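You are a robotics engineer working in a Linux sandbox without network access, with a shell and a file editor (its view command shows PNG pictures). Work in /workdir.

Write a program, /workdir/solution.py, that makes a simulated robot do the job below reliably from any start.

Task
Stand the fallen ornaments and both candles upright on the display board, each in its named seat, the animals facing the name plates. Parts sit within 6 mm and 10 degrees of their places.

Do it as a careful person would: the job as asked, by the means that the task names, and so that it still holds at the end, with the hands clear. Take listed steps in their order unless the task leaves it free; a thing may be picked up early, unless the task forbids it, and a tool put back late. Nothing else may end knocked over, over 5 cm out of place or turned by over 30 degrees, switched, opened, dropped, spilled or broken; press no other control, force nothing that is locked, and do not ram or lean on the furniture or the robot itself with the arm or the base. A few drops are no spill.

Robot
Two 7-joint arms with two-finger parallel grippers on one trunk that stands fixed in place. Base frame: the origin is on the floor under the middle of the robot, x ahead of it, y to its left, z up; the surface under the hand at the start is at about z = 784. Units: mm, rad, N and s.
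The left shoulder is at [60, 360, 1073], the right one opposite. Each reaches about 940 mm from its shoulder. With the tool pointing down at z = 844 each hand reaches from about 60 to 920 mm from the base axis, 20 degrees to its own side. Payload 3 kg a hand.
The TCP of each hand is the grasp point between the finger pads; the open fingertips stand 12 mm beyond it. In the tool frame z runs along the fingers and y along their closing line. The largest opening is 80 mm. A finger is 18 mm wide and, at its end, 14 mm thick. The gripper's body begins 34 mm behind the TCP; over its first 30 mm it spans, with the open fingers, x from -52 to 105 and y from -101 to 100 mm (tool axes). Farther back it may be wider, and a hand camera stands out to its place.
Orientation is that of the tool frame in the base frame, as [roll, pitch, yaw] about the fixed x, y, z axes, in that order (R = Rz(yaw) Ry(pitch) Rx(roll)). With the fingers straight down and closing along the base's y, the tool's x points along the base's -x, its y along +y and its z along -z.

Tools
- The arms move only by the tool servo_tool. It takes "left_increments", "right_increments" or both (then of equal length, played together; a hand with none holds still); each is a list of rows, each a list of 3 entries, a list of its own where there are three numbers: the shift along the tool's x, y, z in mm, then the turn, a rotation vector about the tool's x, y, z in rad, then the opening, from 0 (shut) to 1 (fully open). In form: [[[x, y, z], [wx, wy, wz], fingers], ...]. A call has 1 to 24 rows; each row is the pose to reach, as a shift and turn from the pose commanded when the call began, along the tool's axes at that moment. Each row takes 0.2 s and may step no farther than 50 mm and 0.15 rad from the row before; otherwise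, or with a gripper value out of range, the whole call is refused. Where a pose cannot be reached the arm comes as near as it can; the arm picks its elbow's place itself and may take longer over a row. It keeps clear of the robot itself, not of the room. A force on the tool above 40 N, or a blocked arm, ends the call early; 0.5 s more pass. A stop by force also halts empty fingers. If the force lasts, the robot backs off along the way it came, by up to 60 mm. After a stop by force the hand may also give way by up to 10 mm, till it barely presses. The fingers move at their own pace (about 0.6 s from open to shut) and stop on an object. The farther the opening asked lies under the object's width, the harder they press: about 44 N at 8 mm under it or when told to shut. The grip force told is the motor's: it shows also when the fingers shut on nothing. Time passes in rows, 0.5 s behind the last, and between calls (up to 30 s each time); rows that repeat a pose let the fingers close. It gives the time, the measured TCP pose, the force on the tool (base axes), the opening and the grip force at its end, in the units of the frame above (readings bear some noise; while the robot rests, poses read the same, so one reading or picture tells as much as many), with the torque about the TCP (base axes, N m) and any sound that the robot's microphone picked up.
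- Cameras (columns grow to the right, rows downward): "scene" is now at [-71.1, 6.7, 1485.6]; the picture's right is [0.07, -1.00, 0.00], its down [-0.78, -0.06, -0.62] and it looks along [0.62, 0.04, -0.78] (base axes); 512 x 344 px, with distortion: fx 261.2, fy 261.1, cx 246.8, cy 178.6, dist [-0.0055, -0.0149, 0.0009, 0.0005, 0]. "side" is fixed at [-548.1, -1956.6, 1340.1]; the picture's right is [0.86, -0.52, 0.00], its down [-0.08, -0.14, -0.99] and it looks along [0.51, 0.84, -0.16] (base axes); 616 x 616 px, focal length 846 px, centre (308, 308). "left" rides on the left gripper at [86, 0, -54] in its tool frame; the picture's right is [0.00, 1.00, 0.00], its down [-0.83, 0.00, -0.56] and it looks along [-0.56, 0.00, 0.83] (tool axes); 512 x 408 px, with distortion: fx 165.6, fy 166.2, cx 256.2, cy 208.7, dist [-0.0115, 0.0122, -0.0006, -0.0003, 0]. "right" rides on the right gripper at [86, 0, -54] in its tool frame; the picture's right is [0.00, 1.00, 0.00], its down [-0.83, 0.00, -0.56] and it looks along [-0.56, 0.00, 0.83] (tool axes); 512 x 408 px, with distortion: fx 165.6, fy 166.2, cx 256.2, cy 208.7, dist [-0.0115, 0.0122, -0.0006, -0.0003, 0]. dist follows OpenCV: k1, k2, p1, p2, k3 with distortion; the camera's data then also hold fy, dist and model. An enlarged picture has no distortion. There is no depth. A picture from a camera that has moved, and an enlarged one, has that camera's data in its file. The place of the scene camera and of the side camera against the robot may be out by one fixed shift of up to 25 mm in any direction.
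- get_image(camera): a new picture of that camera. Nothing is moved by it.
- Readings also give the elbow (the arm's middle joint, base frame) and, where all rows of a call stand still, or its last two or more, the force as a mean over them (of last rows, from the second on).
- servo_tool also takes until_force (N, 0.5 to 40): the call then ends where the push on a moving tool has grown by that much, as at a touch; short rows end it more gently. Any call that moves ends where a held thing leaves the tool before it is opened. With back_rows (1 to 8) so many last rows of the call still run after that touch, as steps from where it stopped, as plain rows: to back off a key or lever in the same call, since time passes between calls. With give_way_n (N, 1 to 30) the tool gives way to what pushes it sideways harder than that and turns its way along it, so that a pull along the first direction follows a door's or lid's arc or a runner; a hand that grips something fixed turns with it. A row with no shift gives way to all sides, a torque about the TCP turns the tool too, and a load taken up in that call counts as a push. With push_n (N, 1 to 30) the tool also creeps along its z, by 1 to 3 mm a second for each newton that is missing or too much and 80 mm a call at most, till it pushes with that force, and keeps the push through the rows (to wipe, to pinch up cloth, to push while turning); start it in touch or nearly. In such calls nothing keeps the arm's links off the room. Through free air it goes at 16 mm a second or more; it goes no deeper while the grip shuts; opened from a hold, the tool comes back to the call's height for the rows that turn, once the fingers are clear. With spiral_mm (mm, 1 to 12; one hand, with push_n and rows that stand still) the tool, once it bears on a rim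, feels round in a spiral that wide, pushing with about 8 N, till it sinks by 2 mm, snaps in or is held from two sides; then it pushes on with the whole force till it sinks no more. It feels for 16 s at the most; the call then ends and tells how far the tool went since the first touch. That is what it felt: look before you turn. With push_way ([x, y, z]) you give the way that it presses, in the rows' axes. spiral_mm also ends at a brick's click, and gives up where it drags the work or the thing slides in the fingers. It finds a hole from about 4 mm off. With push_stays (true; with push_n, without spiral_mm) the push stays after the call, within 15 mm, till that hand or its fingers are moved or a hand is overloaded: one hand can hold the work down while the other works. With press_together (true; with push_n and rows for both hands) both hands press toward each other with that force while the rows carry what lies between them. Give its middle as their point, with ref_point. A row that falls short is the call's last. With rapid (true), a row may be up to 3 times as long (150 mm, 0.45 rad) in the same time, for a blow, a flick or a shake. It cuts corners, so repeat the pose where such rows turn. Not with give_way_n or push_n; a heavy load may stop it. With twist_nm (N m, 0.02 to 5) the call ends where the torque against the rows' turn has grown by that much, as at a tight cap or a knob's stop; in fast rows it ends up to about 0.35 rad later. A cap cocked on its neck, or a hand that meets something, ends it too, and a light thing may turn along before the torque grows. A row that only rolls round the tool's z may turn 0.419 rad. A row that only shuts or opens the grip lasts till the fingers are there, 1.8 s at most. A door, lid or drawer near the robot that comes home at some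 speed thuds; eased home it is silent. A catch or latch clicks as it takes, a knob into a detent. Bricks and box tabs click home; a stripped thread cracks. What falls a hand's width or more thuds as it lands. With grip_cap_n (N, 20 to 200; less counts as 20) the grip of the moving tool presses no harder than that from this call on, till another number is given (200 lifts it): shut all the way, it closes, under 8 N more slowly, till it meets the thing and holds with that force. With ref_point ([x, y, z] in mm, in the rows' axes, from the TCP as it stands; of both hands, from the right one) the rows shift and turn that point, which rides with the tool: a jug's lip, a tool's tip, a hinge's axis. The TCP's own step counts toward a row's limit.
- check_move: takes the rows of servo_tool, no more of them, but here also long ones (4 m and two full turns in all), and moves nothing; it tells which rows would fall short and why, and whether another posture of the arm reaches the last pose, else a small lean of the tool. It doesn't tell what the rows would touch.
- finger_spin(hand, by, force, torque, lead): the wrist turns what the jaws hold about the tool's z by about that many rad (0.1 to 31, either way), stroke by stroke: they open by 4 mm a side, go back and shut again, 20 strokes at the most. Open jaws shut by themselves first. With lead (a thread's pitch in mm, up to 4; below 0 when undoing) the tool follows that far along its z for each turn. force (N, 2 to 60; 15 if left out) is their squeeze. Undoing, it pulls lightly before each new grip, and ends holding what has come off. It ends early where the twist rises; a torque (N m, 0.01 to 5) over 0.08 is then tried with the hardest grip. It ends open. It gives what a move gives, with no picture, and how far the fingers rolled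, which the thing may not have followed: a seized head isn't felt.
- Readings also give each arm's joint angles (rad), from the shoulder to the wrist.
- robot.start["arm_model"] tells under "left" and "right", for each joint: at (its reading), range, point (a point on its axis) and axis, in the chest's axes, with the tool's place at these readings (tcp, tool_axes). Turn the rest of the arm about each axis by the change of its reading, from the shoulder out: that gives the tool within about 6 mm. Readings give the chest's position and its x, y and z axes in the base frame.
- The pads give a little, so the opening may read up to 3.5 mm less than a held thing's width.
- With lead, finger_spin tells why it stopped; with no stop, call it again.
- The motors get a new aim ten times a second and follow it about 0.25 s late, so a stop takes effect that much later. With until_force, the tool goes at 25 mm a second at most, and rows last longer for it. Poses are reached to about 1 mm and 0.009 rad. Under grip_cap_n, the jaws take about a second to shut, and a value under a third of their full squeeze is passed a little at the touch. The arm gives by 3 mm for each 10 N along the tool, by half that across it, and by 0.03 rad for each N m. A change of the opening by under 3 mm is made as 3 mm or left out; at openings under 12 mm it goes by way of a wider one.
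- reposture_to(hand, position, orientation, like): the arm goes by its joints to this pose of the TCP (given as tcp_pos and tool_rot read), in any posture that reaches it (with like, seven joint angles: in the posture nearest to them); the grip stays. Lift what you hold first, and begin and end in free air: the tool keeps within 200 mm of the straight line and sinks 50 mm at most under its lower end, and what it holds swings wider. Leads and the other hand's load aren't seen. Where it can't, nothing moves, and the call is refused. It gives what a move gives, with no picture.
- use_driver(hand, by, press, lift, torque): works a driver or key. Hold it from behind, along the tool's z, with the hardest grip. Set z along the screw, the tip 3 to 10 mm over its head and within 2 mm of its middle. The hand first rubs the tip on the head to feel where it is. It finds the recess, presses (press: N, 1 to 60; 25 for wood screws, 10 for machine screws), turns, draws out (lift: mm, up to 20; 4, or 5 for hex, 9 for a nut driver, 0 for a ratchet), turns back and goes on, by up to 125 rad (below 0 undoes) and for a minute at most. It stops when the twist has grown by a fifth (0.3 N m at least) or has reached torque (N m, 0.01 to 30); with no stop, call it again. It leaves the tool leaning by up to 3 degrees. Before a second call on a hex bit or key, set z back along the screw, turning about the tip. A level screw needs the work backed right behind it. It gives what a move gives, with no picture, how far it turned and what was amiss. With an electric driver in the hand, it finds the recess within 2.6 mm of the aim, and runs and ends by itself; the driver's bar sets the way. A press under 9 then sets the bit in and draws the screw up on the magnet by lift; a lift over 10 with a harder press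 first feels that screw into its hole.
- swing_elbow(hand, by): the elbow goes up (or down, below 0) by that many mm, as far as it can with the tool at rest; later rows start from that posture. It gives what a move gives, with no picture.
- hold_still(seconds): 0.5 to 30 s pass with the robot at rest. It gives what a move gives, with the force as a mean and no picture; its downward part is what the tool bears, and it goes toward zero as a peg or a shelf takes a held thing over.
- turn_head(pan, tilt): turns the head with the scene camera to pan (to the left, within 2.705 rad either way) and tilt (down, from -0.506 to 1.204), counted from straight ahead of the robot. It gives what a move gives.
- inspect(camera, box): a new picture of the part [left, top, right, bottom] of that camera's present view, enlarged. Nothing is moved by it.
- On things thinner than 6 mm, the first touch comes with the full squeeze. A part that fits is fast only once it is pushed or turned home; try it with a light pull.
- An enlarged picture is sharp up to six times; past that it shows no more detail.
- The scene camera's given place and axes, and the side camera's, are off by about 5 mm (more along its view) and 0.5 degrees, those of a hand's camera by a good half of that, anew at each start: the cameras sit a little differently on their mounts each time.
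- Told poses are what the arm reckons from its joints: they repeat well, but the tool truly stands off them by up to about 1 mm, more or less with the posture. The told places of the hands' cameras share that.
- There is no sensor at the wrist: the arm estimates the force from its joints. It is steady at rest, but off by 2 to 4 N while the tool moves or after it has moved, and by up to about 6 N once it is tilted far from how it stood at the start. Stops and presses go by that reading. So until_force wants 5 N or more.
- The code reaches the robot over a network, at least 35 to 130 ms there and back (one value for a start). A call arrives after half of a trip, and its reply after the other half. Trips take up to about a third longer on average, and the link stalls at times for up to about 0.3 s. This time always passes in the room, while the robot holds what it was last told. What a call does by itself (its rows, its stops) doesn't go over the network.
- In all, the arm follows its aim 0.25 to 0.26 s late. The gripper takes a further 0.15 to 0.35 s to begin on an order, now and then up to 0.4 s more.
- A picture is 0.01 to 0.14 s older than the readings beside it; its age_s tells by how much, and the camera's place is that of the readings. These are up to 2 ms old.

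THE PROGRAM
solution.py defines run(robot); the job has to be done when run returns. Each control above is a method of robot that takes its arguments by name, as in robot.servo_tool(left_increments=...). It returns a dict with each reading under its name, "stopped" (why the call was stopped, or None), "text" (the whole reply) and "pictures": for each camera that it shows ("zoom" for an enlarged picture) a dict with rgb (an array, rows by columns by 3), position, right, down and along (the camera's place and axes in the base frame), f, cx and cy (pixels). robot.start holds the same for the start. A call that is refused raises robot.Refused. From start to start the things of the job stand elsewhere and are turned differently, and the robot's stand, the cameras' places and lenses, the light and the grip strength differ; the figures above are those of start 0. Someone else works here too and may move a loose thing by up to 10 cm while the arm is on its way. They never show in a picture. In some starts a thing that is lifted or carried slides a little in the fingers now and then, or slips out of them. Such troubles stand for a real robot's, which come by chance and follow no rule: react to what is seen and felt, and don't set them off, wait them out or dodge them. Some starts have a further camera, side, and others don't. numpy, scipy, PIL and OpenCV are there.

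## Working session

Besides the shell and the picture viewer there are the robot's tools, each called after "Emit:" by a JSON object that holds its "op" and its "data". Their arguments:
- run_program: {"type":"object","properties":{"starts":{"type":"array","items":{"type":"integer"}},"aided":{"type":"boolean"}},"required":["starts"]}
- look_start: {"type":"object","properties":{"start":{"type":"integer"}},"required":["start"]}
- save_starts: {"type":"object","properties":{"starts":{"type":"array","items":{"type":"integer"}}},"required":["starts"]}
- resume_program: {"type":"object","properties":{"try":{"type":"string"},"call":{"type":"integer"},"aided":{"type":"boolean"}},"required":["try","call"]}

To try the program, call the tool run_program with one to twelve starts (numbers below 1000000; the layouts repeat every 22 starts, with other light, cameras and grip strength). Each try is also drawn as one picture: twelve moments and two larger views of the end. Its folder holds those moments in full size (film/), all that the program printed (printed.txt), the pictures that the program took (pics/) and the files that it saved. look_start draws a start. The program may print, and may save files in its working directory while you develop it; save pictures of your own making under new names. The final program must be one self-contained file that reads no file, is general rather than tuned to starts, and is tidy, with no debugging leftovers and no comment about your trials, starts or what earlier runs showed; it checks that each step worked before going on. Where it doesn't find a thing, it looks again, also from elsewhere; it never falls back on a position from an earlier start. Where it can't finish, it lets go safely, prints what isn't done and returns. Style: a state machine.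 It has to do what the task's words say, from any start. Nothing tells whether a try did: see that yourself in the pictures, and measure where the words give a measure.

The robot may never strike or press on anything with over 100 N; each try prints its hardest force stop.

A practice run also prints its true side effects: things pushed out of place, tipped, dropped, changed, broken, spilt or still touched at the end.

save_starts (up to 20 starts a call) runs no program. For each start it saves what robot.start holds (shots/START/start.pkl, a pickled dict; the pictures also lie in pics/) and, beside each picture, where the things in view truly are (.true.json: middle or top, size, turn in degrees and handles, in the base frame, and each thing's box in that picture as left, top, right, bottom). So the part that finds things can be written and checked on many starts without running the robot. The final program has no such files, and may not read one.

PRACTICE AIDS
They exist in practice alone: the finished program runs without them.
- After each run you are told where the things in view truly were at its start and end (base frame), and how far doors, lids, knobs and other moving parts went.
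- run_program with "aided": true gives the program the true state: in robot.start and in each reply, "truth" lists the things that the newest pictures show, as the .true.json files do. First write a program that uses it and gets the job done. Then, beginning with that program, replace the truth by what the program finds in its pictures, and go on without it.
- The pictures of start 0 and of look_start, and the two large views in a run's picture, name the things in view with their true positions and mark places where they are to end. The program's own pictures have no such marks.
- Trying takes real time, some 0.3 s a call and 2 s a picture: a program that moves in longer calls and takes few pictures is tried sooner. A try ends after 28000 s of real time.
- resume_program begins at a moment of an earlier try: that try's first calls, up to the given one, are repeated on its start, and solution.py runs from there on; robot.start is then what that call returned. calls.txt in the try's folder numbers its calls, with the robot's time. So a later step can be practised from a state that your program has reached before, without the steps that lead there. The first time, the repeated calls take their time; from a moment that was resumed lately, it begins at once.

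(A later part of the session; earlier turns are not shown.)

```bash
cd /workdir && ls runs runs/018_start0 | head -60; ls start0/pics; cat start0/pics/000_scene.true.json 2>/dev/null | head -5; cut -c1-220 runs/018_start0/log.txt | head -120
```

```text
runs:
002_start1
004_start0
005_start0
006_start0
007_start0
008_start0
009_start0
010_start0
011_start0
012_start0
013_start1
014_start12
014_start18
014_start19
014_start2
014_start27
015_start1
016_start0
016_start11
016_start13
016_start16
016_start21
016_start5
017_start0
018_start0

runs/018_start0:
calls.txt
film
film.png
log.txt
pics
printed.txt
rec.pkl
solution.py
000_left.json
000_left.png
000_right.json
000_right.png
000_scene.json
000_scene.png
000_side.json
000_side.png
align  call 0 view 0 t 0 real 0
   board [1, 2, 3, 4, 5, 6, 7, 8, 9, 10] [ 2.74  0.64 -1.2   0.01 -0.01 -0.01] 0.98
   board [12, 13, 14] [ 0.  0. -0. -0.  0.  0.] 0.98
survey  call 33 view 15 t 53 real 47
   panda [681.   1. 805.]; rhino [ 684. -117.  807.]; lion [680. 230. 800.]; spray [682. 118. 803.]; candle [798. -38. 816.]; candle [837. 128. 810.]; tiger [ 856. -135.  802.]; flowers [ 659. -259.  817.]
choose  call 48 view 30 t 53 real 74
   locate flowers [31, 30] [0.91 0.66] moved [1.95 1.7 ] err[-103.6   66.4  -61.9] tilt 84/84 yaw -2/-104.0
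   plan flowers right shift cost 0.8 [ 647. -256.  836.  179.    6.  166.] at [-22.   0.  30.] lean 90 w 63
pick flowers call 51 view 32 t 71 real 78
   locate flowers [32, 31, 30] [0.75 0.81 0.64] moved [0.72 0.62] err[-103.8   67.   -61.6] tilt 84/84 yaw -0/-104.0
   grip off [ 0.2  0.  -0.4  0.  -0.2  0.2] force [0.4, 0.1, 1.4]
   grip 62.4 62.9 44.1 [-0.2, -0.2, 2.6]
shift flowers call 57 view 33 t 82 real 86
recover flowers call 62 view 33 t 92 real 97
survey flowers call 62 view 33 t 92 real 97
   panda [681.   1. 805.]; rhino [ 684. -117.  807.]; lion [680. 230. 800.]; spray [682. 118. 803.]; candle [798. -38. 816.]; candle [837. 128. 810.]; tiger [ 856. -135.  802.]; flowers [ 644. -298.  815.]
choose  call 64 view 34 t 95 real 100
   locate panda [35, 34] [0.66 0.59] moved [2.42 3.21] err[ 0.9  1.1 -1. ] tilt 104/103 yaw -1/-1.0
   plan panda left pass cost 7.7 [665.   9. 810. 176.  -4.  -1.] at [ 0. -6. 34.] lean 100 w 34
pick panda call 68 view 36 t 100 real 107
   locate panda [36, 35, 34] [0.68 0.63 0.57] moved [0.62 1.44] err[ 0.5  0.6 -1.1] tilt 103/103 yaw -2/-1.0
   grip off [ 0.4  0.5 -0.8 -0.3  0.3  0.3] force [0.2, -1.3, 2.1]
   grip 33.1 33.6 43.7 [0.2, -1.5, 2.3]
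lift panda call 74 view 37 t 114 real 118
   load panda [37, 38] [0.75 0.52] moved [-1.2  1.  -2.3  8.1  3.  -0.6] err[-1.1  0.   1.6] tilt 95/103 yaw -1/-1.0 w 33.1 2.5s
route panda call 77 view 39 t 116 real 124
abandon panda call 77 view 39 t 116 real 124
      stop 78 servo_tool left stopped in row 16 (left hand): the force on the tool changed by as muc [664.8   8.5 810.7] [1.2 1.3 1.3]
      stop 79 servo_tool left stopped in row 3 (left hand): the force on the tool changed by as much [664.9   8.3 810.7] [1.9 1.2 0.5]
   TROUBLE there was no way on for the panda
recover panda call 81 view 39 t 129 real 137
survey panda call 81 view 39 t 129 real 137
   panda [678.   1. 808.]; rhino [ 684. -117.  807.]; lion [680. 230. 800.]; spray [682. 118. 803.]; candle [798. -38. 816.]; candle [837. 128. 810.]; tiger [ 856. -135.  802.]; flowers [ 644. -298.  815.]
choose  call 84 view 40 t 134 real 141
   locate panda [41, 40] [0.65 0.64] moved [2.52 9.18] err[ 0.6  0.4 -0.9] tilt 104/103 yaw -1/-1.0
   plan panda left pass cost 7.7 [665.   9. 810. 176.  -4.  -1.] at [ 0. -6. 34.] lean 100 w 34
pick panda call 88 view 42 t 139 real 147
   locate panda [42, 41, 40] [0.69 0.55 0.58] moved [0.74 1.54] err[ 0.1 -0.1 -1.2] tilt 103/103 yaw -2/-1.0
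   grip off [ 0.8 -0.2  0.2 -0.  -0.2 -0.1] force [-2.9, -0.7, 3.2]
   grip 33.1 33.6 44.2 [-2.4, -0.7, 2.3]
lift panda call 93 view 43 t 152 real 158
   load panda [43, 44] [0.73 0.59] moved [-1.3  1.7 -3.4  7.9  2.6 -0.2] err[-0.6 -0.8  2.2] tilt 95/103 yaw -1/-1.0 w 33.1 2.6s
route panda call 96 view 45 t 154 real 165
abandon panda call 96 view 45 t 154 real 165
      stop 97 servo_tool left stopped in row 15 (left hand): the force on the tool changed by as muc [666.2   8.1 810.4] [ 0.6 -1.3  2.4]
      stop 98 servo_tool left stopped in row 3 (left hand): the force on the tool changed by as much [666.6   8.  810.4] [ 0.5 -1.4  1.9]
   TROUBLE there was no way on for the panda
recover panda call 100 view 45 t 166 real 177
survey panda call 100 view 45 t 166 real 177
   panda [679.  -0. 809.]; rhino [ 684. -117.  807.]; lion [680. 230. 800.]; spray [682. 118. 803.]; candle [798. -38. 816.]; candle [837. 128. 810.]; tiger [ 856. -135.  802.]; flowers [ 644. -298.  815.]
choose  call 103 view 46 t 172 real 182
   locate panda [47, 46] [0.59 0.64] moved [3.62 9.29] err[ 0.3  0.  -1.1] tilt 104/103 yaw -2/-2.0
   plan panda left pass cost 7.8 [666.   9. 810. 176.  -4.  -2.] at [ 0. -6. 34.] lean 100 w 34
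pick panda call 107 view 48 t 177 real 189
   locate panda [48, 47, 46] [0.7  0.58 0.59] moved [0.41 1.64] err[ 0.  -0.2 -1.1] tilt 103/103 yaw -2/-2.0
   grip off [-0.3  0.  -0.4  0.1  0.1 -0.1] force [0.1, 0.5, 4.0]
   grip 33.1 33.6 43.0 [-0.8, 0.2, 2.6]
lift panda call 112 view 49 t 189 real 197
   load panda [49, 50] [0.73 0.54] moved [-0.9  1.1 -2.3  8.   3.4 -0.1] err[-1.  -0.7  2. ] tilt 95/103 yaw -2/-2.0 w 33.1 2.6s
route panda call 115 view 51 t 192 real 205
abandon panda call 115 view 51 t 192 real 205
      stop 116 servo_tool left stopped in row 16 (left hand): the force on the tool changed by as muc [666.2   7.5 810.4] [-2.2 -0.8  0.8]
      stop 117 servo_tool left stopped in row 3 (left hand): the force on the tool changed by as much [666.2   7.6 810.3] [-1.8  0.   1.1]
   TROUBLE there was no way on for the panda
recover panda call 119 view 51 t 204 real 218
survey panda call 119 view 51 t 204 real 218
   panda [679.  -0. 808.]; rhino [ 684. -117.  807.]; lion [680. 230. 800.]; spray [682. 118. 803.]; candle [798. -38. 816.]; candle [837. 128. 810.]; tiger [ 856. -135.  802.]; flowers [ 644. -298.  815.]
choose  call 123 view 52 t 210 real 224
   locate panda [53, 52] [0.79 0.54] moved [2.49 9.06] err[ 0.4 -1.1 -0.7] tilt 103/103 yaw -1/-2.0
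   plan panda right pass cost 7.6 [ 666.    6.  811. -177.    1.  179.] at [ 0. -6. 34.] lean 100 w 34
pick panda call 127 view 54 t 216 real 230
   locate panda [54, 53, 52] [0.82 0.74 0.6 ] moved [0.59 1.67] err[ 0.2 -1.  -0.2] tilt 104/103 yaw -2/-2.0
   grip off [-0.4  0.   0.3  0.3 -0.1  0.1] force [0.4, -0.3, 1.3]
   grip 33.1 33.6 43.9 [0.4, -0.2, 1.4]
lift panda call 133 view 55 t 228 real 241
   load panda [55, 56] [0.82 0.  ] moved [ 0.7 -0.1 -0.9 -1.  -0.3 -0.2] err[-1.2 -0.3  0.6] tilt 103/103 yaw -2/-2.0 w 33.1 2.6s
route panda call 136 view 57 t 231 real 247
   plan panda right pass_on cost 1.1 [ 382.    3.  894.  139.  -29. -150.] at [-25.   0.  40.] lean 40 w 31
pass_on panda call 136 view 57 t 231 real 248
   load panda [57, 58] [0.84 0.54] moved [-0.   0.8  0.8 -0.3 -1.2 -0.3] err[ 0.5 -0.7  0.6] tilt 62/63 yaw 30/30.0 w 33.1 0.3s
   grip off [ 0.4 -0.3  0.3 -0.1  0.1  0.2] force [0.6, -1.9, 5.6]
   grip 24.6 30.8 43.7 [-3.4, 0.6, 11.6]
lift panda call 148 view 59 t 255 real 275
   load panda [59, 60] [0.66 0.22] moved [-5.8  0.   5.4  4.   8.2  3.1] err[-1.5  0.6  0.6] tilt 54/66 yaw 37/28.0 w 24.2 2.8s
route panda call 150 view 61 t 255 real 280
   plan panda left place cost 1.1 [ 554.  172.  843.  175.  -32. -177.] None
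place panda call 150 view 61 t 255 real 280
   load panda [61, 62] [0.6  0.35] moved [-1.2  0.5  1.   1.1  0.6 -0.1] err[ 1.5 -0.6 -0.2] tilt 1/13 yaw -179/178.0 w 24.2 2.9s
   load panda [63, 64] [0.63 0.38] moved [ 14.3   0.9 -12.9   2.7 -21.7   2.4] err[ 7.  -1.9  5.3] tilt 22/14 yaw 178/177.0 w 24.2 2.9s
route panda call 158 view 65 t 273 real 306
   plan panda left place cost 0.3 [387.  94. 814. 164. -52. 132.] None
place panda call 158 view 65 t 273 real 306
   load panda [65, 66] [0.6  0.44] moved [-7.9  0.9 16.  -2.5 20.4 -3.3] err[-0.1 -2.2 -0.5] tilt 20/18 yaw 124/120.0 w 24.2 3.2s
route panda call 162 view 67 t 275 real 313
   plan panda left place cost 0.9 [ 554.  171.  843.  172.  -32. -177.] None
place panda call 162 view 67 t 275 real 313
   load panda [67, 68] [0.59 0.37] moved [-1.3  0.2  1.2 -0.4  1.7 -0.4] err[ 2.  -1.   0.4] tilt 2/14 yaw -180/177.0 w 24.2 3.1s
   load panda [69, 70] [0.56 0.4 ] moved [-0.1  0.2  0.3 -0.   0.4  0.1] err[ 1.1 -0.1  0.1] tilt 1/14 yaw -180/177.0 w 24.2 3.2s
   board [71] [ 0.01 -0.19  0.25  0.   -0.    0.03] 1.0
      stop 175 servo_tool left stopped in row 7 (left hand): the force on the tool changed by as much [553.2 169.8 848. ] [-3.  -1.8  0.1]
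      stop 176 servo_tool left stopped in row 4 (left hand): the force on the tool changed by as much [552.7 169.9 847.1] [-2.3 -1.  -2.6]
   lower 1.6 [ 1.1  0.1 -1.2  0.1 -0.1  0.2] [-2.3, -1.0, -2.6]
verify panda call 178 view 72 t 300 real 343
   TROUBLE the panda is not where it was
recover panda call 186 view 79 t 304 real 358
survey panda call 186 view 79 t 304 real 358
   panda [520. 177. 827.]; rhino [ 684. -117.  807.]; lion [680. 230. 800.]; spray [682. 118. 803.]; candle [798. -38. 816.]; candle [837. 128. 810.]; tiger [ 856. -135.  802.]; flowers [ 644. -298.  815.]
choose  call 190 view 81 t 315 real 365
   TROUBLE the panda is not where it was
recover panda call 199 view 88 t 320 real 383
survey panda call 199 view 88 t 320 real 383
   panda [511. 174. 826.]; rhino [ 684. -117.  807.]; lion [680. 230. 800.]; spray [682. 118. 803.]; candle [798. -38. 816.]; candle [837. 128. 810.]; tiger [ 856. -135.  802.]; flowers [ 644. -298.  815.]
choose  call 206 view 93 t 331 real 399
   TROUBLE the panda is not where it was
recover panda call 214 view 99 t 341 real 415
survey panda call 214 view 99 t 341 real 415
   panda [511. 174. 826.]; rhino [ 684. -117.  807.]; lion [680. 230. 800.]; spray [682. 118. 803.]; candle [798. -38. 816.]; candle [837. 128. 810.]; tiger [ 856. -135.  802.]; flowers [ 644. -298.  815.]
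choose  call 221 view 104 t 352 real 429
   locate rhino [105, 104] [0.87 0.71] moved [4.54 2.17] err[-0.1 -1.9 -0.1] tilt 120/119 yaw -170/-170.0
   plan rhino right pass cost 7.7 [ 692. -123.  810. -170.    3. -169.] at [ 1. -6. 32.] lean 129 w 34
```

View /workdir/start0/pics/000_scene.png

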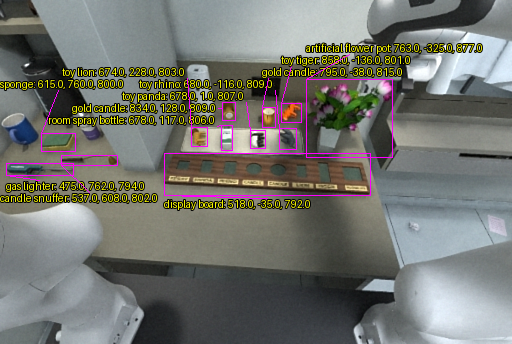

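```bash
cd /workdir && sed -n 120,330p runs/018_start0/log.txt | grep -v "^   panda\|^recover\|^survey" | cut -c1-190
```

```text
   plan rhino right pass cost 7.7 [ 692. -123.  810. -170.    3. -169.] at [ 1. -6. 32.] lean 129 w 34
pick rhino call 224 view 106 t 361 real 435
   locate rhino [106, 105, 104] [0.84 0.87 0.69] moved [0.48 0.46] err[-0.4 -1.5 -0.2] tilt 119/119 yaw -171/-170.0
   grip off [-0.6  0.4 -0.3 -0.1 -0.3  0. ] force [0.4, 1.3, 1.6]
   grip 30.4 33.9 43.8 [0.4, 1.1, 1.6]
lift rhino call 229 view 107 t 373 real 445
   load rhino [107, 108] [0.86 0.5 ] moved [ 1.1 -1.2 -0.6 -0.8  1.3  1.6] err[-1.7  0.   0.7] tilt 120/120 yaw -172/-172.0 w 30.4 0.5s
route rhino call 232 view 109 t 375 real 449
   plan rhino right pass_on cost 1.4 [ 365.  -12.  965. -132.  -10.  -82.] at [-26.   0.  41.] lean 30 w 39
pass_on rhino call 232 view 109 t 375 real 450
   load rhino [109, 110] [0.79 0.6 ] moved [-0.3 -0.3  1.1  0.5 -0.3  0. ] err[-0.6 -1.2  0.7] tilt 81/81 yaw -92/-91.0 w 30.4 0.4s
   grip off [ 1.   0.3  0.3 -0.2  0.1 -0.1] force [-2.2, 2.6, -3.5]
   TROUBLE the left hand met 26 mm in place of the rhino's 39 mm
lift rhino call 245 view 111 t 401 real 479
   load rhino [111, 112] [0.83 0.  ] moved [ 2.3 -0.7 -0.  -0.8 -5.6 -1.6] err[-0.7 -2.4  1. ] tilt 83/83 yaw -85/-85.0 w 30.0 2.5s
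route rhino call 247 view 113 t 401 real 483
   plan rhino right place cost 0.7 [ 383.   51.  809. -168.   -1. -140.] None
place rhino call 247 view 113 t 401 real 483
   load rhino [113, 114] [0.87 0.  ] moved [-1.3 -0.1 -0.5 -0.2 -0.8 -0. ] err[-0.6 -1.8  0.9] tilt 120/120 yaw -141/-141.0 w 30.0 2.5s
   load rhino [115, 116] [0.87 0.  ] moved [-0.2  0.3 -0.   0.6 -0.1  0.1] err[-0.3 -1.6  1.4] tilt 119/120 yaw -141/-141.0 w 30.0 2.5s
      stop 258 servo_tool right stopped in row 8 (right hand): the force on the tool changed by as muc [381.4  49.7 807.3] [0.6 0.  1.1]
      stop 259 servo_tool right stopped in row 3 (right hand): the force on the tool changed by as muc [381.9  50.2 807.3] [-0.7  0.8  0.6]
   lower -1.3 [-0.4  0.3  1.3 -0.3 -0.1  0.1] [-0.7, 0.8, 0.6]
choose  call 264 view 118 t 428 real 513
   locate rhino [119, 118] [0.93 0.53] moved [2.05 0.92] err[0.4 0.4 0.6] tilt 120/119 yaw -140/-141.0
   plan rhino left pass cost 7.7 [382.  49. 807. 171.  -3.  41.] at [ 1. -6. 32.] lean 129 w 34
pick rhino call 268 view 120 t 432 real 518
   locate rhino [120, 119, 118] [0.91 0.91 0.57] moved [0.38 0.21] err[0.1 0.3 0.5] tilt 121/119 yaw -140/-141.0
   grip off [-0.4  0.  -0.3 -0.2  0.2 -0.2] force [0.6, 0.6, 1.1]
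   grip 30.4 33.9 43.8 [0.8, 0.5, 1.2]
lift rhino call 274 view 121 t 443 real 526
   load rhino [121, 122] [0.91 0.74] moved [-1.5  0.1  0.7 -0.1 -0.2  1.3] err[-1.5  0.4 -0.5] tilt 120/120 yaw -141/-142.0 w 30.4 0.4s
route rhino call 277 view 123 t 446 real 531
   plan rhino left pass_on cost 1.2 [360.  10. 897. 118. -26. -13.] at [-26.   0.  41.] lean 30 w 39
pass_on rhino call 277 view 123 t 446 real 531
   load rhino [123, 124] [0.82 0.78] moved [ 0.8  0.7  0.1 -0.6  0.3 -0.8] err[ 0.2 -0.3 -0. ] tilt 73/74 yaw 157/156.0 w 30.4 0.5s
   grip off [ 0.1 -0.2  0.7  0.1 -0.1 -0.2] force [1.2, 1.1, 1.9]
   TROUBLE the right hand met 26 mm in place of the rhino's 39 mm
lift rhino call 289 view 125 t 473 real 560
   load rhino [125, 126] [0.85 0.66] moved [-0.6  0.1  0.1  0.9  4.4 -0.6] err[-0.4  0.7 -0.5] tilt 73/73 yaw 161/161.0 w 30.4 0.5s
route rhino call 291 view 127 t 473 real 562
   plan rhino left pass_on cost 1.0 [361.  10. 895. 121. -30. -17.] at [-26.   0.  41.] lean 30 w 39
pass_on rhino call 291 view 127 t 473 real 563
   load rhino [127, 128] [0.82 0.75] moved [ 0.2  0.4  0.4 -0.   0.1 -0.7] err[-0.6  0.4  0. ] tilt 75/75 yaw 159/158.0 w 30.4 0.4s
   grip off [-0.5 -0.1 -0.1  0.2  0.1  0.3] force [1.5, 2.0, 0.6]
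   TROUBLE the right hand met 26 mm in place of the rhino's 39 mm
lift rhino call 302 view 129 t 493 real 588
   load rhino [129, 130] [0.84 0.68] moved [-0.7 -0.2 -0.1  1.1  1.3  0.3] err[-0.5  0.5 -0.1] tilt 76/76 yaw 160/159.0 w 30.0 0.5s
route rhino call 304 view 131 t 493 real 590
   plan rhino left pass_on cost 1.0 [361.  10. 895. 121. -32. -18.] at [-26.   0.  41.] lean 30 w 39
pass_on rhino call 304 view 131 t 493 real 590
   load rhino [131, 132] [0.83 0.75] moved [ 0.2  0.1  0.5 -0.2  0.3 -0.4] err[-0.1  0.  -0.6] tilt 76/77 yaw 159/158.0 w 30.0 0.4s
   grip off [-0.6  0.4  0.1 -0.  -0.2 -0.1] force [1.3, 1.0, 0.7]
   TROUBLE the right hand met 26 mm in place of the rhino's 39 mm
lift rhino call 315 view 133 t 514 real 612
   load rhino [133, 134] [0.88 0.7 ] moved [-0.4 -0.   0.   1.5  2.4  0.3] err[-0.5  0.8 -0.1] tilt 77/77 yaw 161/161.0 w 30.4 0.5s
route rhino call 317 view 135 t 514 real 614
   plan rhino left place cost 0.6 [ 354.   48.  810.  168.    5. -171.] None
place rhino call 317 view 135 t 514 real 614
   load rhino [135, 136] [0.92 0.  ] moved [ 0.3  0.3  0.1  0.4 -0.3 -1.2] err[0.7 0.5 0.5] tilt 121/120 yaw 11/10.0 w 30.4 2.7s
   load rhino [137, 138] [0.89 0.  ] moved [ 0.  -0.2 -0.1  0.5 -1.3  0.8] err[ 0.4 -0.4  1.4] tilt 121/120 yaw 9/9.0 w 30.4 2.4s
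      stop 328 servo_tool left stopped in row 8 (left hand): the force on the tool changed by as much [355.2  47.7 808.9] [-3.4 -0.2  2.7]
      stop 329 servo_tool left stopped in row 3 (left hand): the force on the tool changed by as much [355.3  47.9 809. ] [-2.3  0.2  0.8]
   lower -1.5 [-0.6 -0.5  1.4 -0.2  0.3 -0.1] [-2.3, 0.2, 0.8]
choose  call 333 view 140 t 539 real 647
   locate rhino [141, 140] [0.92 0.62] moved [0.69 1.59] err[1.3 0.4 0.3] tilt 119/119 yaw 9/9.0
   plan rhino right pass cost 8.1 [ 357.   50.  807.  169.   -3. -169.] at [ 1. -6. 32.] lean 129 w 34
pick rhino call 337 view 142 t 543 real 652
   locate rhino [142, 141, 140] [0.79 0.76 0.69] moved [1.25 0.81] err[ 0.6 -0.7  0.4] tilt 120/119 yaw 9/9.0
   grip off [-0.3  0.1 -0.1 -0.1 -0.2 -0. ] force [0.9, 1.6, 1.5]
   grip 30.4 33.9 44.7 [1.0, 1.7, 1.5]
lift rhino call 345 view 143 t 558 real 663
   load rhino [143, 144] [0.93 0.  ] moved [-0.   0.1  0.8  0.5  0.6  0.4] err[-0.3 -1.3  0.1] tilt 120/120 yaw 9/8.0 w 30.4 0.3s
route rhino call 348 view 145 t 561 real 667
   plan rhino right pass_on cost 1.5 [ 384.    4.  896.  119.  -28. -134.] at [-26.   0.  41.] lean 30 w 39
pass_on rhino call 348 view 145 t 561 real 668
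   load rhino [145, 146] [0.88 0.78] moved [ 0.6  1.2  0.3 -0.4  0.5 -0.3] err[0.1 0.  0.4] tilt 74/75 yaw 37/36.0 w 30.4 0.4s
   grip off [ 0.2  0.5  0.1  0.2 -0.1 -0. ] force [-2.0, -0.7, 4.2]
   grip 33.1 39.0 43.9 [-3.5, 1.3, 6.2]
lift rhino call 361 view 147 t 586 real 694
   load rhino [147, 148] [0.82 0.48] moved [-1.  -0.   5.5  2.5  8.7 -1.4] err[0.  0.7 0.1] tilt 69/72 yaw 47/46.0 w 25.7 0.4s
route rhino call 363 view 149 t 586 real 695
   plan rhino left place cost 0.9 [557.  89. 840. 178. -21. 178.] None
place rhino call 363 view 149 t 586 real 695
   load rhino [149, 150] [0.93 0.78] moved [ 1.4 -0.3 -0.6 -1.8 -2.1 -1.4] err[-0.5  0.1  0.9] tilt 3/3 yaw -179/-180.0 w 25.7 0.4s
   load rhino [151, 152] [0.91 0.66] moved [ 0.3  0.3 -1.5  0.1 -0.5  0. ] err[0.6 0.9 1.4] tilt 1/2 yaw 180/179.0 w 25.7 0.4s
   board [153] [-0.04  0.08  0.3  -0.   -0.    0.  ] 0.99
      stop 376 servo_tool left stopped in row 7 (left hand): the force on the tool changed by as much [558.8  89.4 841.9] [-1.3  0.1 -0.1]
      stop 377 servo_tool left stopped in row 3 (left hand): the force on the tool changed by as much [558.7  89.8 841.8] [ 0.  -0.5  0.2]
   lower 3.7 [ 0.8  0.7 -3.7  0.3  0.2 -0.2] [0.0, -0.5, 0.2]
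   load rhino [154, 155] [0.93 0.69] moved [ 0.4 -0.2  0.5 -0.3 -0.   0. ] err[-0.7  1.   0.9] tilt 0/2 yaw 180/179.0 w 25.7 0.4s
   board [156] [-0.12  0.05  0.29 -0.    0.   -0.01] 0.99
      stop 384 servo_tool left stopped in row 6 (left hand): the force on the tool changed by as much [559.2  89.2 841.8] [-0.9  0.1  1. ]
      stop 385 servo_tool left stopped in row 4 (left hand): the force on the tool changed by as much [558.9  89.2 841.8] [-0.8  0.3  0.8]
   lower 3.4 [ 1.  -0.  -3.3 -0.1 -0.  -0.2] [-0.8, 0.3, 0.8]
   load rhino [157, 158] [0.94 0.76] moved [-0.1 -0.  -0.  -0.1 -0.1 -0. ] err[-1.   0.3  1. ] tilt 0/2 yaw 180/179.0 w 25.7 0.4s
   board [159] [-0.34 -0.03  0.28 -0.    0.   -0.03] 0.99
      stop 393 servo_tool left stopped in row 6 (left hand): the force on the tool changed by as much [559.9  89.3 841.7] [-2.2  0.8  0.6]
      stop 394 servo_tool left stopped in row 3 (left hand): the force on the tool changed by as much [559.9  89.3 841.6] [-2.1  0.6 -0.7]
   lower 3.2 [ 1.5  0.1 -2.8  0.1  0.  -0.1] [-2.1, 0.6, -0.7]
verify rhino call 396 view 160 t 619 real 732
   locate rhino [161, 160] [0.85 0.54] moved [1.58 0.07] err[-0.2  1.7  1.4] tilt 0/0 yaw -180/180.0
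   seat True [-0.8 -2.   2.9 -1.1 -0.2 -0.1] err[-0.3  1.7  1.2] tilt 1/0 yaw 180/180.0
choose  call 402 view 163 t 626 real 740
   locate lion [164, 163] [0.83 0.49] moved [6.48 4.19] err[-0.1 -0.1 -1.8] tilt 84/85 yaw 6/7.0
   plan lion left pass cost 8.2 [ 666.  234.  809.  174.   -1. -174.] at [ 0. -6. 38.] lean 90 w 26
pick lion call 407 view 165 t 634 real 748
   locate lion [165, 164, 163] [0.86 0.76 0.46] moved [0.59 3.53] err[ 0.1  0.4 -1.5] tilt 85/85 yaw 7/7.0
   grip off [-0.5  1.   0.1  0.1  0.   0.2] force [-1.8, -0.1, 1.9]
   grip 25.0 26.0 44.2 [-1.8, -0.4, 1.8]
lift lion call 414 view 166 t 647 real 758
   load lion [166, 167] [0.8  0.59] moved [-1.7  0.3 -0.5  1.  -0.9 -1.2] err[ 2.1 -0.2 -1.6] tilt 86/85 yaw 8/7.0 w 25.0 0.4s
route lion call 419 view 168 t 655 real 768
   plan lion left pass_on cost 1.2 [ 375.    9.  892.  167.  -52. -108.] at [-27.   0.  41.] lean 40 w 30
pass_on lion call 419 view 168 t 655 real 769
   load lion [168, 169] [0.79 0.66] moved [ 1.3  0.2 -0.9 -0.5  1.7  0.5] err[ 0.1  0.2 -1. ] tilt 82/82 yaw 73/72.0 w 25.0 0.4s
   grip off [ 0.4  0.2 -0.  -0.1  0.   0.1] force [-0.7, 0.2, 1.5]
   grip 27.7 30.5 44.5 [-1.4, 0.9, 2.1]
lift lion call 434 view 170 t 683 real 796
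   load lion [170, 171] [0.7 0. ] moved [-0.2  0.6 -0.8  0.9 -0.5 -0.9] err[-0.7 -1.2 -0.5] tilt 82/82 yaw 74/72.0 w 27.7 2.3s
route lion call 436 view 172 t 683 real 800
   plan lion right place cost 1.7 [ 556. -160.  834.  180.  -40.  179.] None
place lion call 436 view 172 t 683 real 800
   load lion [172, 173] [0.8 0.7] moved [ 2.8 -0.3 -0.6  0.1 -2.8 -0.3] err[-1.5 -0.7  0.1] tilt 3/2 yaw -180/-180.0 w 27.7 0.4s
   load lion [174, 175] [0.77 0.64] moved [ 0.8 -0.3 -0.8  2.  -0.7  1. ] err[-0.7 -0.9  0.6] tilt 2/1 yaw -180/180.0 w 27.7 0.4s
   board [176] [-0.61 -0.08  0.4  -0.    0.   -0.06] 0.97
      stop 448 servo_tool right stopped in row 6 (right hand): the force on the tool changed by as muc [ 556.2 -159.2  834.9] [ 0.3 -0.1 -0.3]
      stop 449 servo_tool right stopped in row 3 (right hand): the force on the tool changed by as muc [ 556.4 -159.2  834.9] [ 0.4  0.2 -0.2]
   lower 3.5 [ 2.5  0.2 -2.5  0.1 -0.  -0.2] [0.4, 0.2, -0.2]
   load lion [177, 178] [0.78 0.63] moved [-0.3  0.1 -0.5 -0.2  0.5  0.1] err[-0.8 -0.9  1. ] tilt 0/3 yaw -180/180.0 w 27.7 0.5s
   board [179] [-0.58  0.16  0.5   0.    0.   -0.05] 0.97
      stop 457 servo_tool right stopped in row 6 (right hand): the force on the tool changed by as muc [ 556.3 -158.9  834.9] [ 1.1 -0.9  0.4]
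      stop 458 servo_tool right stopped in row 3 (right hand): the force on the tool changed by as muc [ 556.2 -158.9  834.9] [ 1.2 -0.9  0.8]
   lower 3.6 [ 2.3  0.3 -2.7 -0.1 -0.1 -0.2] [1.2, -0.9, 0.8]
   load lion [180, 181] [0.78 0.71] moved [ 0.3  0.   0.5 -0.7 -0.2 -0.4] err[-1.1 -1.5  1. ] tilt 1/2 yaw 180/180.0 w 27.7 0.4s
   board [182] [-0.74  0.17  0.43  0.    0.   -0.05] 0.96
      stop 466 servo_tool right stopped in row 7 (right hand): the force on the tool changed by as muc [ 558.7 -159.4  834.7] [ 0.2 -0.1  0.3]
      stop 467 servo_tool right stopped in row 3 (right hand): the force on the tool changed by as muc [ 558.9 -159.3  834.7] [ 0.4  0.1 -0.1]
   lower 3.2 [ 1.8 -0.1 -2.7 -0.  -0.   0.2] [0.4, 0.1, -0.1]
   load lion [183, 184] [0.78 0.7 ] moved [-0.   0.1  0.4  0.1 -0.  -0.1] err[-1.3 -1.6  1.1] tilt 0/2 yaw -180/180.0 w 27.7 0.5s
   board [185] [-0.8   0.09  0.35 -0.    0.   -0.07] 0.95
      stop 475 servo_tool right stopped in row 7 (right hand): the force on the tool changed by as muc [ 554.9 -159.4  834.8] [ 1.  -0.7  0.2]
      stop 476 servo_tool right stopped in row 3 (right hand): the force on the tool changed by as muc [ 554.9 -159.3  834.8] [ 1.  -1.2  0.1]
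   lower 3.1 [ 1.8  0.1 -2.6 -0.3 -0.1 -0.1] [1.0, -1.2, 0.1]
verify lion call 478 view 186 t 727 real 849
   locate lion [187, 186] [0.75 0.7 ] moved [2.72 0.57] err[ 0.5 -1.4 -0.7] tilt 0/0 yaw 179/180.0
   seat True [ 1.7 -0.7  1.  -1.7 -0.1 -0.9] err[ 0.5 -1.3 -0.5] tilt 2/0 yaw 179/180.0
choose  call 483 view 189 t 733 real 856
   locate spray [190, 189] [0.68 0.51] moved [4.39 2.64] err[ 0.  -0.1 -1.7] tilt 90/90 yaw 96/-84.0
   plan spray left stand cost 4.1 [ 685.  117.  811. -178.   10.    7.] at [ 0. -6. 61.] lean 80 w 35
pick spray call 487 view 191 t 740 real 864
   locate spray [191, 190, 189] [0.89 0.65 0.63] moved [0.95 1.52] err[ 0.2 -0.  -0.8] tilt 91/90 yaw 96/-84.0
   grip off [ 0.4  0.1 -0.7 -0.2 -0.   0.2] force [-0.7, -0.3, 2.1]
   grip 34.7 35.2 43.9 [-1.3, -0.1, 2.1]
lift spray call 494 view 192 t 754 real 875
   load spray [192, 193] [0.91 0.56] moved [-2.  -0.   0.9 -1.3 -0.9 -0.2] err[-2.4  0.5 -0.9] tilt 92/90 yaw -84/-84.0 w 34.7 0.3s
route spray call 497 view 194 t 756 real 879
   plan spray left place cost 0.7 [ 364.  118.  847. -177.  -81.   58.] None
place spray call 497 view 194 t 756 real 880
   load spray [194, 195] [0.86 0.  ] moved [-0.2  0.3 -1.1  0.1  1.6  0.1] err[ 0.9  0.7 -1.4] tilt 2/2 yaw -30/-30.0 w 34.7 2.2s
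   load spray [196, 197] [0.84 0.  ] moved [ 0.2 -0.   0.6  1.4  1.4 -0.1] err[ 0.8  1.3 -1.6] tilt 1/0 yaw -29/-30.0 w 34.3 2.0s
      stop 509 servo_tool left stopped in row 8 (left hand): the force on the tool changed by as much [365.  119.1 846.7] [-5.9 -1.6  3.6]
      stop 510 servo_tool left stopped in row 3 (left hand): the force on the tool changed by as much [364.6 118.7 846.7] [-6.  -1.5  4.2]
   lower 0.1 [ 0.1  0.3 -0.2  0.   0.3  0. ] [-6.0, -1.5, 4.2]
choose  call 515 view 199 t 784 real 914
   locate spray [200, 199] [0.64 0.47] moved [4.67 3.27] err[-1.8 -0.8 -3.5] tilt 0/0 yaw -33/-31.0
   plan spray left seat cost 1.3 [ 365.  122.  860. -180.   -0.   57.] at [ 0.  0. 80.] lean 0 w 35
pick spray call 519 view 201 t 789 real 921
   locate spray [201, 200, 199] [0.83 0.67 0.66] moved [3.69 1.98] err[ 0.4 -0.2 -0.6] tilt 0/0 yaw -31/-31.0
   grip off [-0.3 -0.2  0.2  0.1  0.3  0.1] force [0.6, 0.3, 2.9]
   grip 33.9 35.2 43.4 [0.1, 0.8, 1.8]
lift spray call 524 view 202 t 799 real 929
   load spray [202, 203] [0.85 0.48] moved [-3.9  0.1  1.5  0.2  1.7 -0.1] err[-1.3 -1.9 -2. ] tilt 2/0 yaw 149/-31.0 w 33.9 0.4s
route spray call 527 view 204 t 802 real 933
   plan spray left place cost 0.6 [529. 252. 874. 180.   2. -90.] None
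place spray call 527 view 204 t 802 real 933
   load spray [204, 205] [0.92 0.73] moved [ 1.7  0.4 -0.3  0.2 -0.8  0.1] err[ 0.2  2.  -1.3] tilt 1/2 yaw -0/180.0 w 33.9 0.4s
   load spray [206, 207] [0.93 0.75] moved [ 0.  -0.4 -0.6 -0.2  0.3 -0.2] err[ 0.1  1.1 -0.6] tilt 0/1 yaw 0/180.0 w 33.9 0.4s
   board [208] [-0.97 -1.62  0.22  0.   -0.   -0.18] 1.0
      stop 540 servo_tool left stopped in row 8 (left hand): the force on the tool changed by as much [528.7 252.6 874.2] [-0.6 -1.2  2. ]
      stop 541 servo_tool left stopped in row 3 (left hand): the force on the tool changed by as much [528.7 252.7 874.2] [-1.1 -1.   2.6]
   lower 0.3 [-0.2  0.5 -0.3 -0.1  0.3 -0.2] [-1.1, -1.0, 2.6]
verify spray call 543 view 209 t 822 real 958
   locate spray [210, 209] [0.82 0.42] moved [4.6  0.47] err[-0.4 -2.   3.2] tilt 0/0 yaw -0/180.0
   seat False [-0.5 -3.8  4.8  1.  -0.2 -0.1] err[-0.4 -2.7  3.6] tilt 1/0 yaw -0/180.0
   TROUBLE the spray does not stand in its seat
choose  call 549 view 212 t 828 real 965
   locate spray [213, 212] [0.88 0.65] moved [2.86 0.55] err[0.5 0.6 2.4] tilt 0/0 yaw 0/180.0
   seat True [ 0.8 -1.7  2.3 -0.  -0.8  0.3] err[0.3 0.4 1. ] tilt 1/0 yaw 0/180.0
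choose  call 557 view 215 t 838 real 974
   locate candle [216, 215] [0.63 0.51] moved [3.08 6.24] err[ 0.4 -0.2 -0.9] tilt 1/0 yaw 13/-87.0
   plan candle right seat cost 1.1 [ 795.  -39.  826.  179.   10. -107.] at [ 0. -1. 43.] lean 10 w 50
```

```bash
cd /workdir && sed -n 330,700p runs/018_start0/log.txt | grep -v "^   panda\|^recover\|^survey\|stop \|board \[" | grep -A14 "tiger" | cut -c1-170 | head -90; ls tools; wc -l tools/*.py
```

```text
   locate tiger [386, 385] [0.71 0.55] moved [4.24 8.81] err[-0.   1.6 -2.9] tilt 90/87 yaw 156/158.0
   plan tiger right pass cost 7.5 [ 863. -129.  806.  169.   26.  152.] at [-1.  6. 37.] lean 99 w 28
pick tiger call 1024 view 387 t 1338 real 1597
   TROUBLE the tiger is not where it was
choose  call 1034 view 393 t 1354 real 1614
   locate candle [394, 393] [0.88 0.5 ] moved [ 0.23 10.07] err[ 0.4  0.9 -1. ] tilt 89/89 yaw -79/-79.0
   locate tiger [396, 395] [0.7 0.5] moved [5.98 5.78] err[-4.7 -3.4  3.2] tilt 96/87 yaw 160/159.0
   locate flowers [398, 397] [0.91 0.64] moved [1.82 1.  ] err[-104.5   65.3  -62.4] tilt 84/84 yaw -9/-104.0
   plan flowers right shift cost 1.5 [ 631. -297.  836.  180.    6.  167.] at [-22.   0.  30.] lean 90 w 63
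pick flowers call 1048 view 399 t 1376 real 1630
   locate flowers [399, 398, 397] [0.74 0.8  0.66] moved [1.49 1.52] err[-104.4   65.6  -60.9] tilt 86/84 yaw -3/-104.0
   grip off [ 0.1  0.1  0.6  0.1 -0.2 -0.3] force [0.3, 0.7, 1.0]
   grip 62.4 62.9 43.7 [1.0, 0.6, 2.1]
shift flowers call 1055 view 400 t 1387 real 1638
choose  call 1063 view 402 t 1400 real 1649
   locate candle [403, 402] [0.89 0.49] moved [ 0.15 14.41] err[ 0.4  0.7 -1. ] tilt 90/89 yaw -79/-79.0
   locate tiger [405, 404] [0.66 0.53] moved [7.95 3.22] err[ 0.2  0.7 -1.5] tilt 99/87 yaw 159/159.0
   locate flowers [407, 406] [0.91 0.68] moved [2.29 2.38] err[-105.2   64.3  -60.7] tilt 83/84 yaw -6/-103.0
   locate candle [409, 408] [0.89 0.5 ] moved [ 0.31 10.41] err[ 0.3  0.9 -0.7] tilt 90/89 yaw -78/-79.0
   locate tiger [411, 410] [0.68 0.5 ] moved [7.08 1.9 ] err[-4.3 -2.5  2.9] tilt 98/87 yaw 160/159.0
   plan tiger right lay cost 17.8 [866. -46. 810. 167.  18. 156.] at [-1.  6. 36.] lean 109 w 28
pick tiger call 1088 view 412 t 1443 real 1684
   locate tiger [412, 411, 410] [0.66 0.66 0.52] moved [3.12 5.95] err[-2.5 -0.   2.4] tilt 104/87 yaw 160/159.0
   TROUBLE the right hand fell short
choose  call 1098 view 415 t 1463 real 1702
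   locate candle [416, 415] [0.88 0.51] moved [0.29 0.33] err[ 0.3  0.7 -0.9] tilt 90/89 yaw -79/-79.0
   locate tiger [418, 417] [0.69 0.51] moved [3.81 9.42] err[ 0.6 -1.6  0.8] tilt 110/87 yaw 165/159.0
   locate flowers [420, 419] [0.9  0.71] moved [1.51 1.04] err[-104.7   63.9  -59.4] tilt 83/84 yaw -2/-103.0
   locate candle [422, 421] [0.89 0.49] moved [ 0.18 11.51] err[ 0.3  0.7 -1.1] tilt 90/89 yaw -78/-79.0
   locate tiger [424, 423] [0.66 0.55] moved [4.2  8.63] err[-2.9 -1.1  3.1] tilt 106/87 yaw 159/159.0
   plan tiger right lay cost 18.5 [868. -45. 809. 166.  18. 154.] at [-1.  5. 35.] lean 118 w 28
pick tiger call 1123 view 425 t 1505 real 1740
   locate tiger [425, 424, 423] [0.67 0.66 0.55] moved [1.11 2.77] err[-2.5 -0.2  2.7] tilt 104/87 yaw 159/159.0
   grip off [-0.2  1.  -0.5  0.1  0.2  0.1] force [-0.5, 2.0, 1.9]
   grip 29.2 27.8 44.1 [-0.9, 1.4, 1.8]
lift tiger call 1128 view 426 t 1517 real 1750
   load tiger [426, 427] [0.82 0.  ] moved [  0.5   0.6   2.4 -15.4  -2.3   3.8] err[-1.7  1.9 -1.4] tilt 88/88 yaw 160/159.0 w 29.2 2.7s
route tiger call 1131 view 428 t 1520 real 1757
   plan tiger right place cost 0.8 [ 369. -122.  811.  179.   14.   38.] None
place tiger call 1131 view 428 t 1520 real 1757
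   load tiger [428, 429] [0.82 0.57] moved [ 0.3 -0.  -0.3  0.7  0.1  0.3] err[ 1.8  0.1 -0.2] tilt 105/104 yaw 39/38.0 w 29.2 0.3s
   load tiger [430, 431] [0.8  0.58] moved [ 0.4 -0.2  0.5 -0.   0.   0. ] err[ 2.  -0.4 -1.2] tilt 103/103 yaw 39/39.0 w 29.2 0.5s
   lower -0.9 [ 0.2 -0.2  0.9 -0.  -0.  -0.1] [-0.3, 0.2, 0.6]
choose  call 1149 view 434 t 1548 real 1787
   locate candle [435, 434] [0.89 0.46] moved [0.25 0.05] err[ 0.1  0.7 -1.3] tilt 90/89 yaw -78/-79.0
   locate tiger [437, 436] [0.7  0.52] moved [ 5.23 19.02] err[ 2.7  0.3 -1.1] tilt 87/87 yaw 42/40.0
   plan tiger left pass cost 6.4 [ 369. -119.  808. -177.  -16. -139.] at [-2.  6. 38.] lean 90 w 28
pick tiger call 1159 view 438 t 1566 real 1804
   locate tiger [438, 437, 436] [0.65 0.63 0.56] moved [1.94 4.92] err[1.2 0.  0.1] tilt 82/87 yaw 40/40.0
   grip off [ 0.5 -0.6 -0.2 -0.   0.  -0.1] force [0.9, 1.2, 1.7]
   grip 30.0 27.9 44.3 [1.0, 1.0, 1.7]
lift tiger call 1166 view 439 t 1586 real 1818
   load tiger [439, 440] [0.66 0.56] moved [ 0.2 -0.2  1.2  2.8  0.4  0.2] err[ 0.5  0.  -1.8] tilt 80/89 yaw 40/40.0 w 30.0 4.4s
route tiger call 1169 view 441 t 1588 real 1826
   plan tiger left pass_on cost 1.0 [ 382.   10.  904. -161.   -7. -161.] at [-32.  -1.  44.] lean 20 w 35
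pass_on tiger call 1169 view 441 t 1588 real 1827
   load tiger [441, 442] [0.55 0.64] moved [-1.1  0.2 -0.4 -1.4 -4.   0.1] err[ 1.5  1.  -0.7] tilt 70/78 yaw 23/23.0 w 30.0 4.3s
   grip off [-0.3  0.4 -0.4 -0.2  0.1  0.2] force [0.9, 0.7, 1.9]
   grip 32.4 35.1 44.2 [-1.4, 0.3, 2.2]
ba.py
build.sh
cam.py
carve.py
fitlib.py
flowers.npy
grid.py
mont.py
poses0.pkl
poses1.pkl
recal.pkl
rests.py
run.sh
shapes0.py
shapes1.pkl
summ.py
t1.py
   52 tools/ba.py
   29 tools/cam.py
   39 tools/carve.py
   97 tools/fitlib.py
   14 tools/grid.py
    8 tools/mont.py
   27 tools/rests.py
   17 tools/shapes0.py
   12 tools/summ.py
   13 tools/t1.py
  308 total
```

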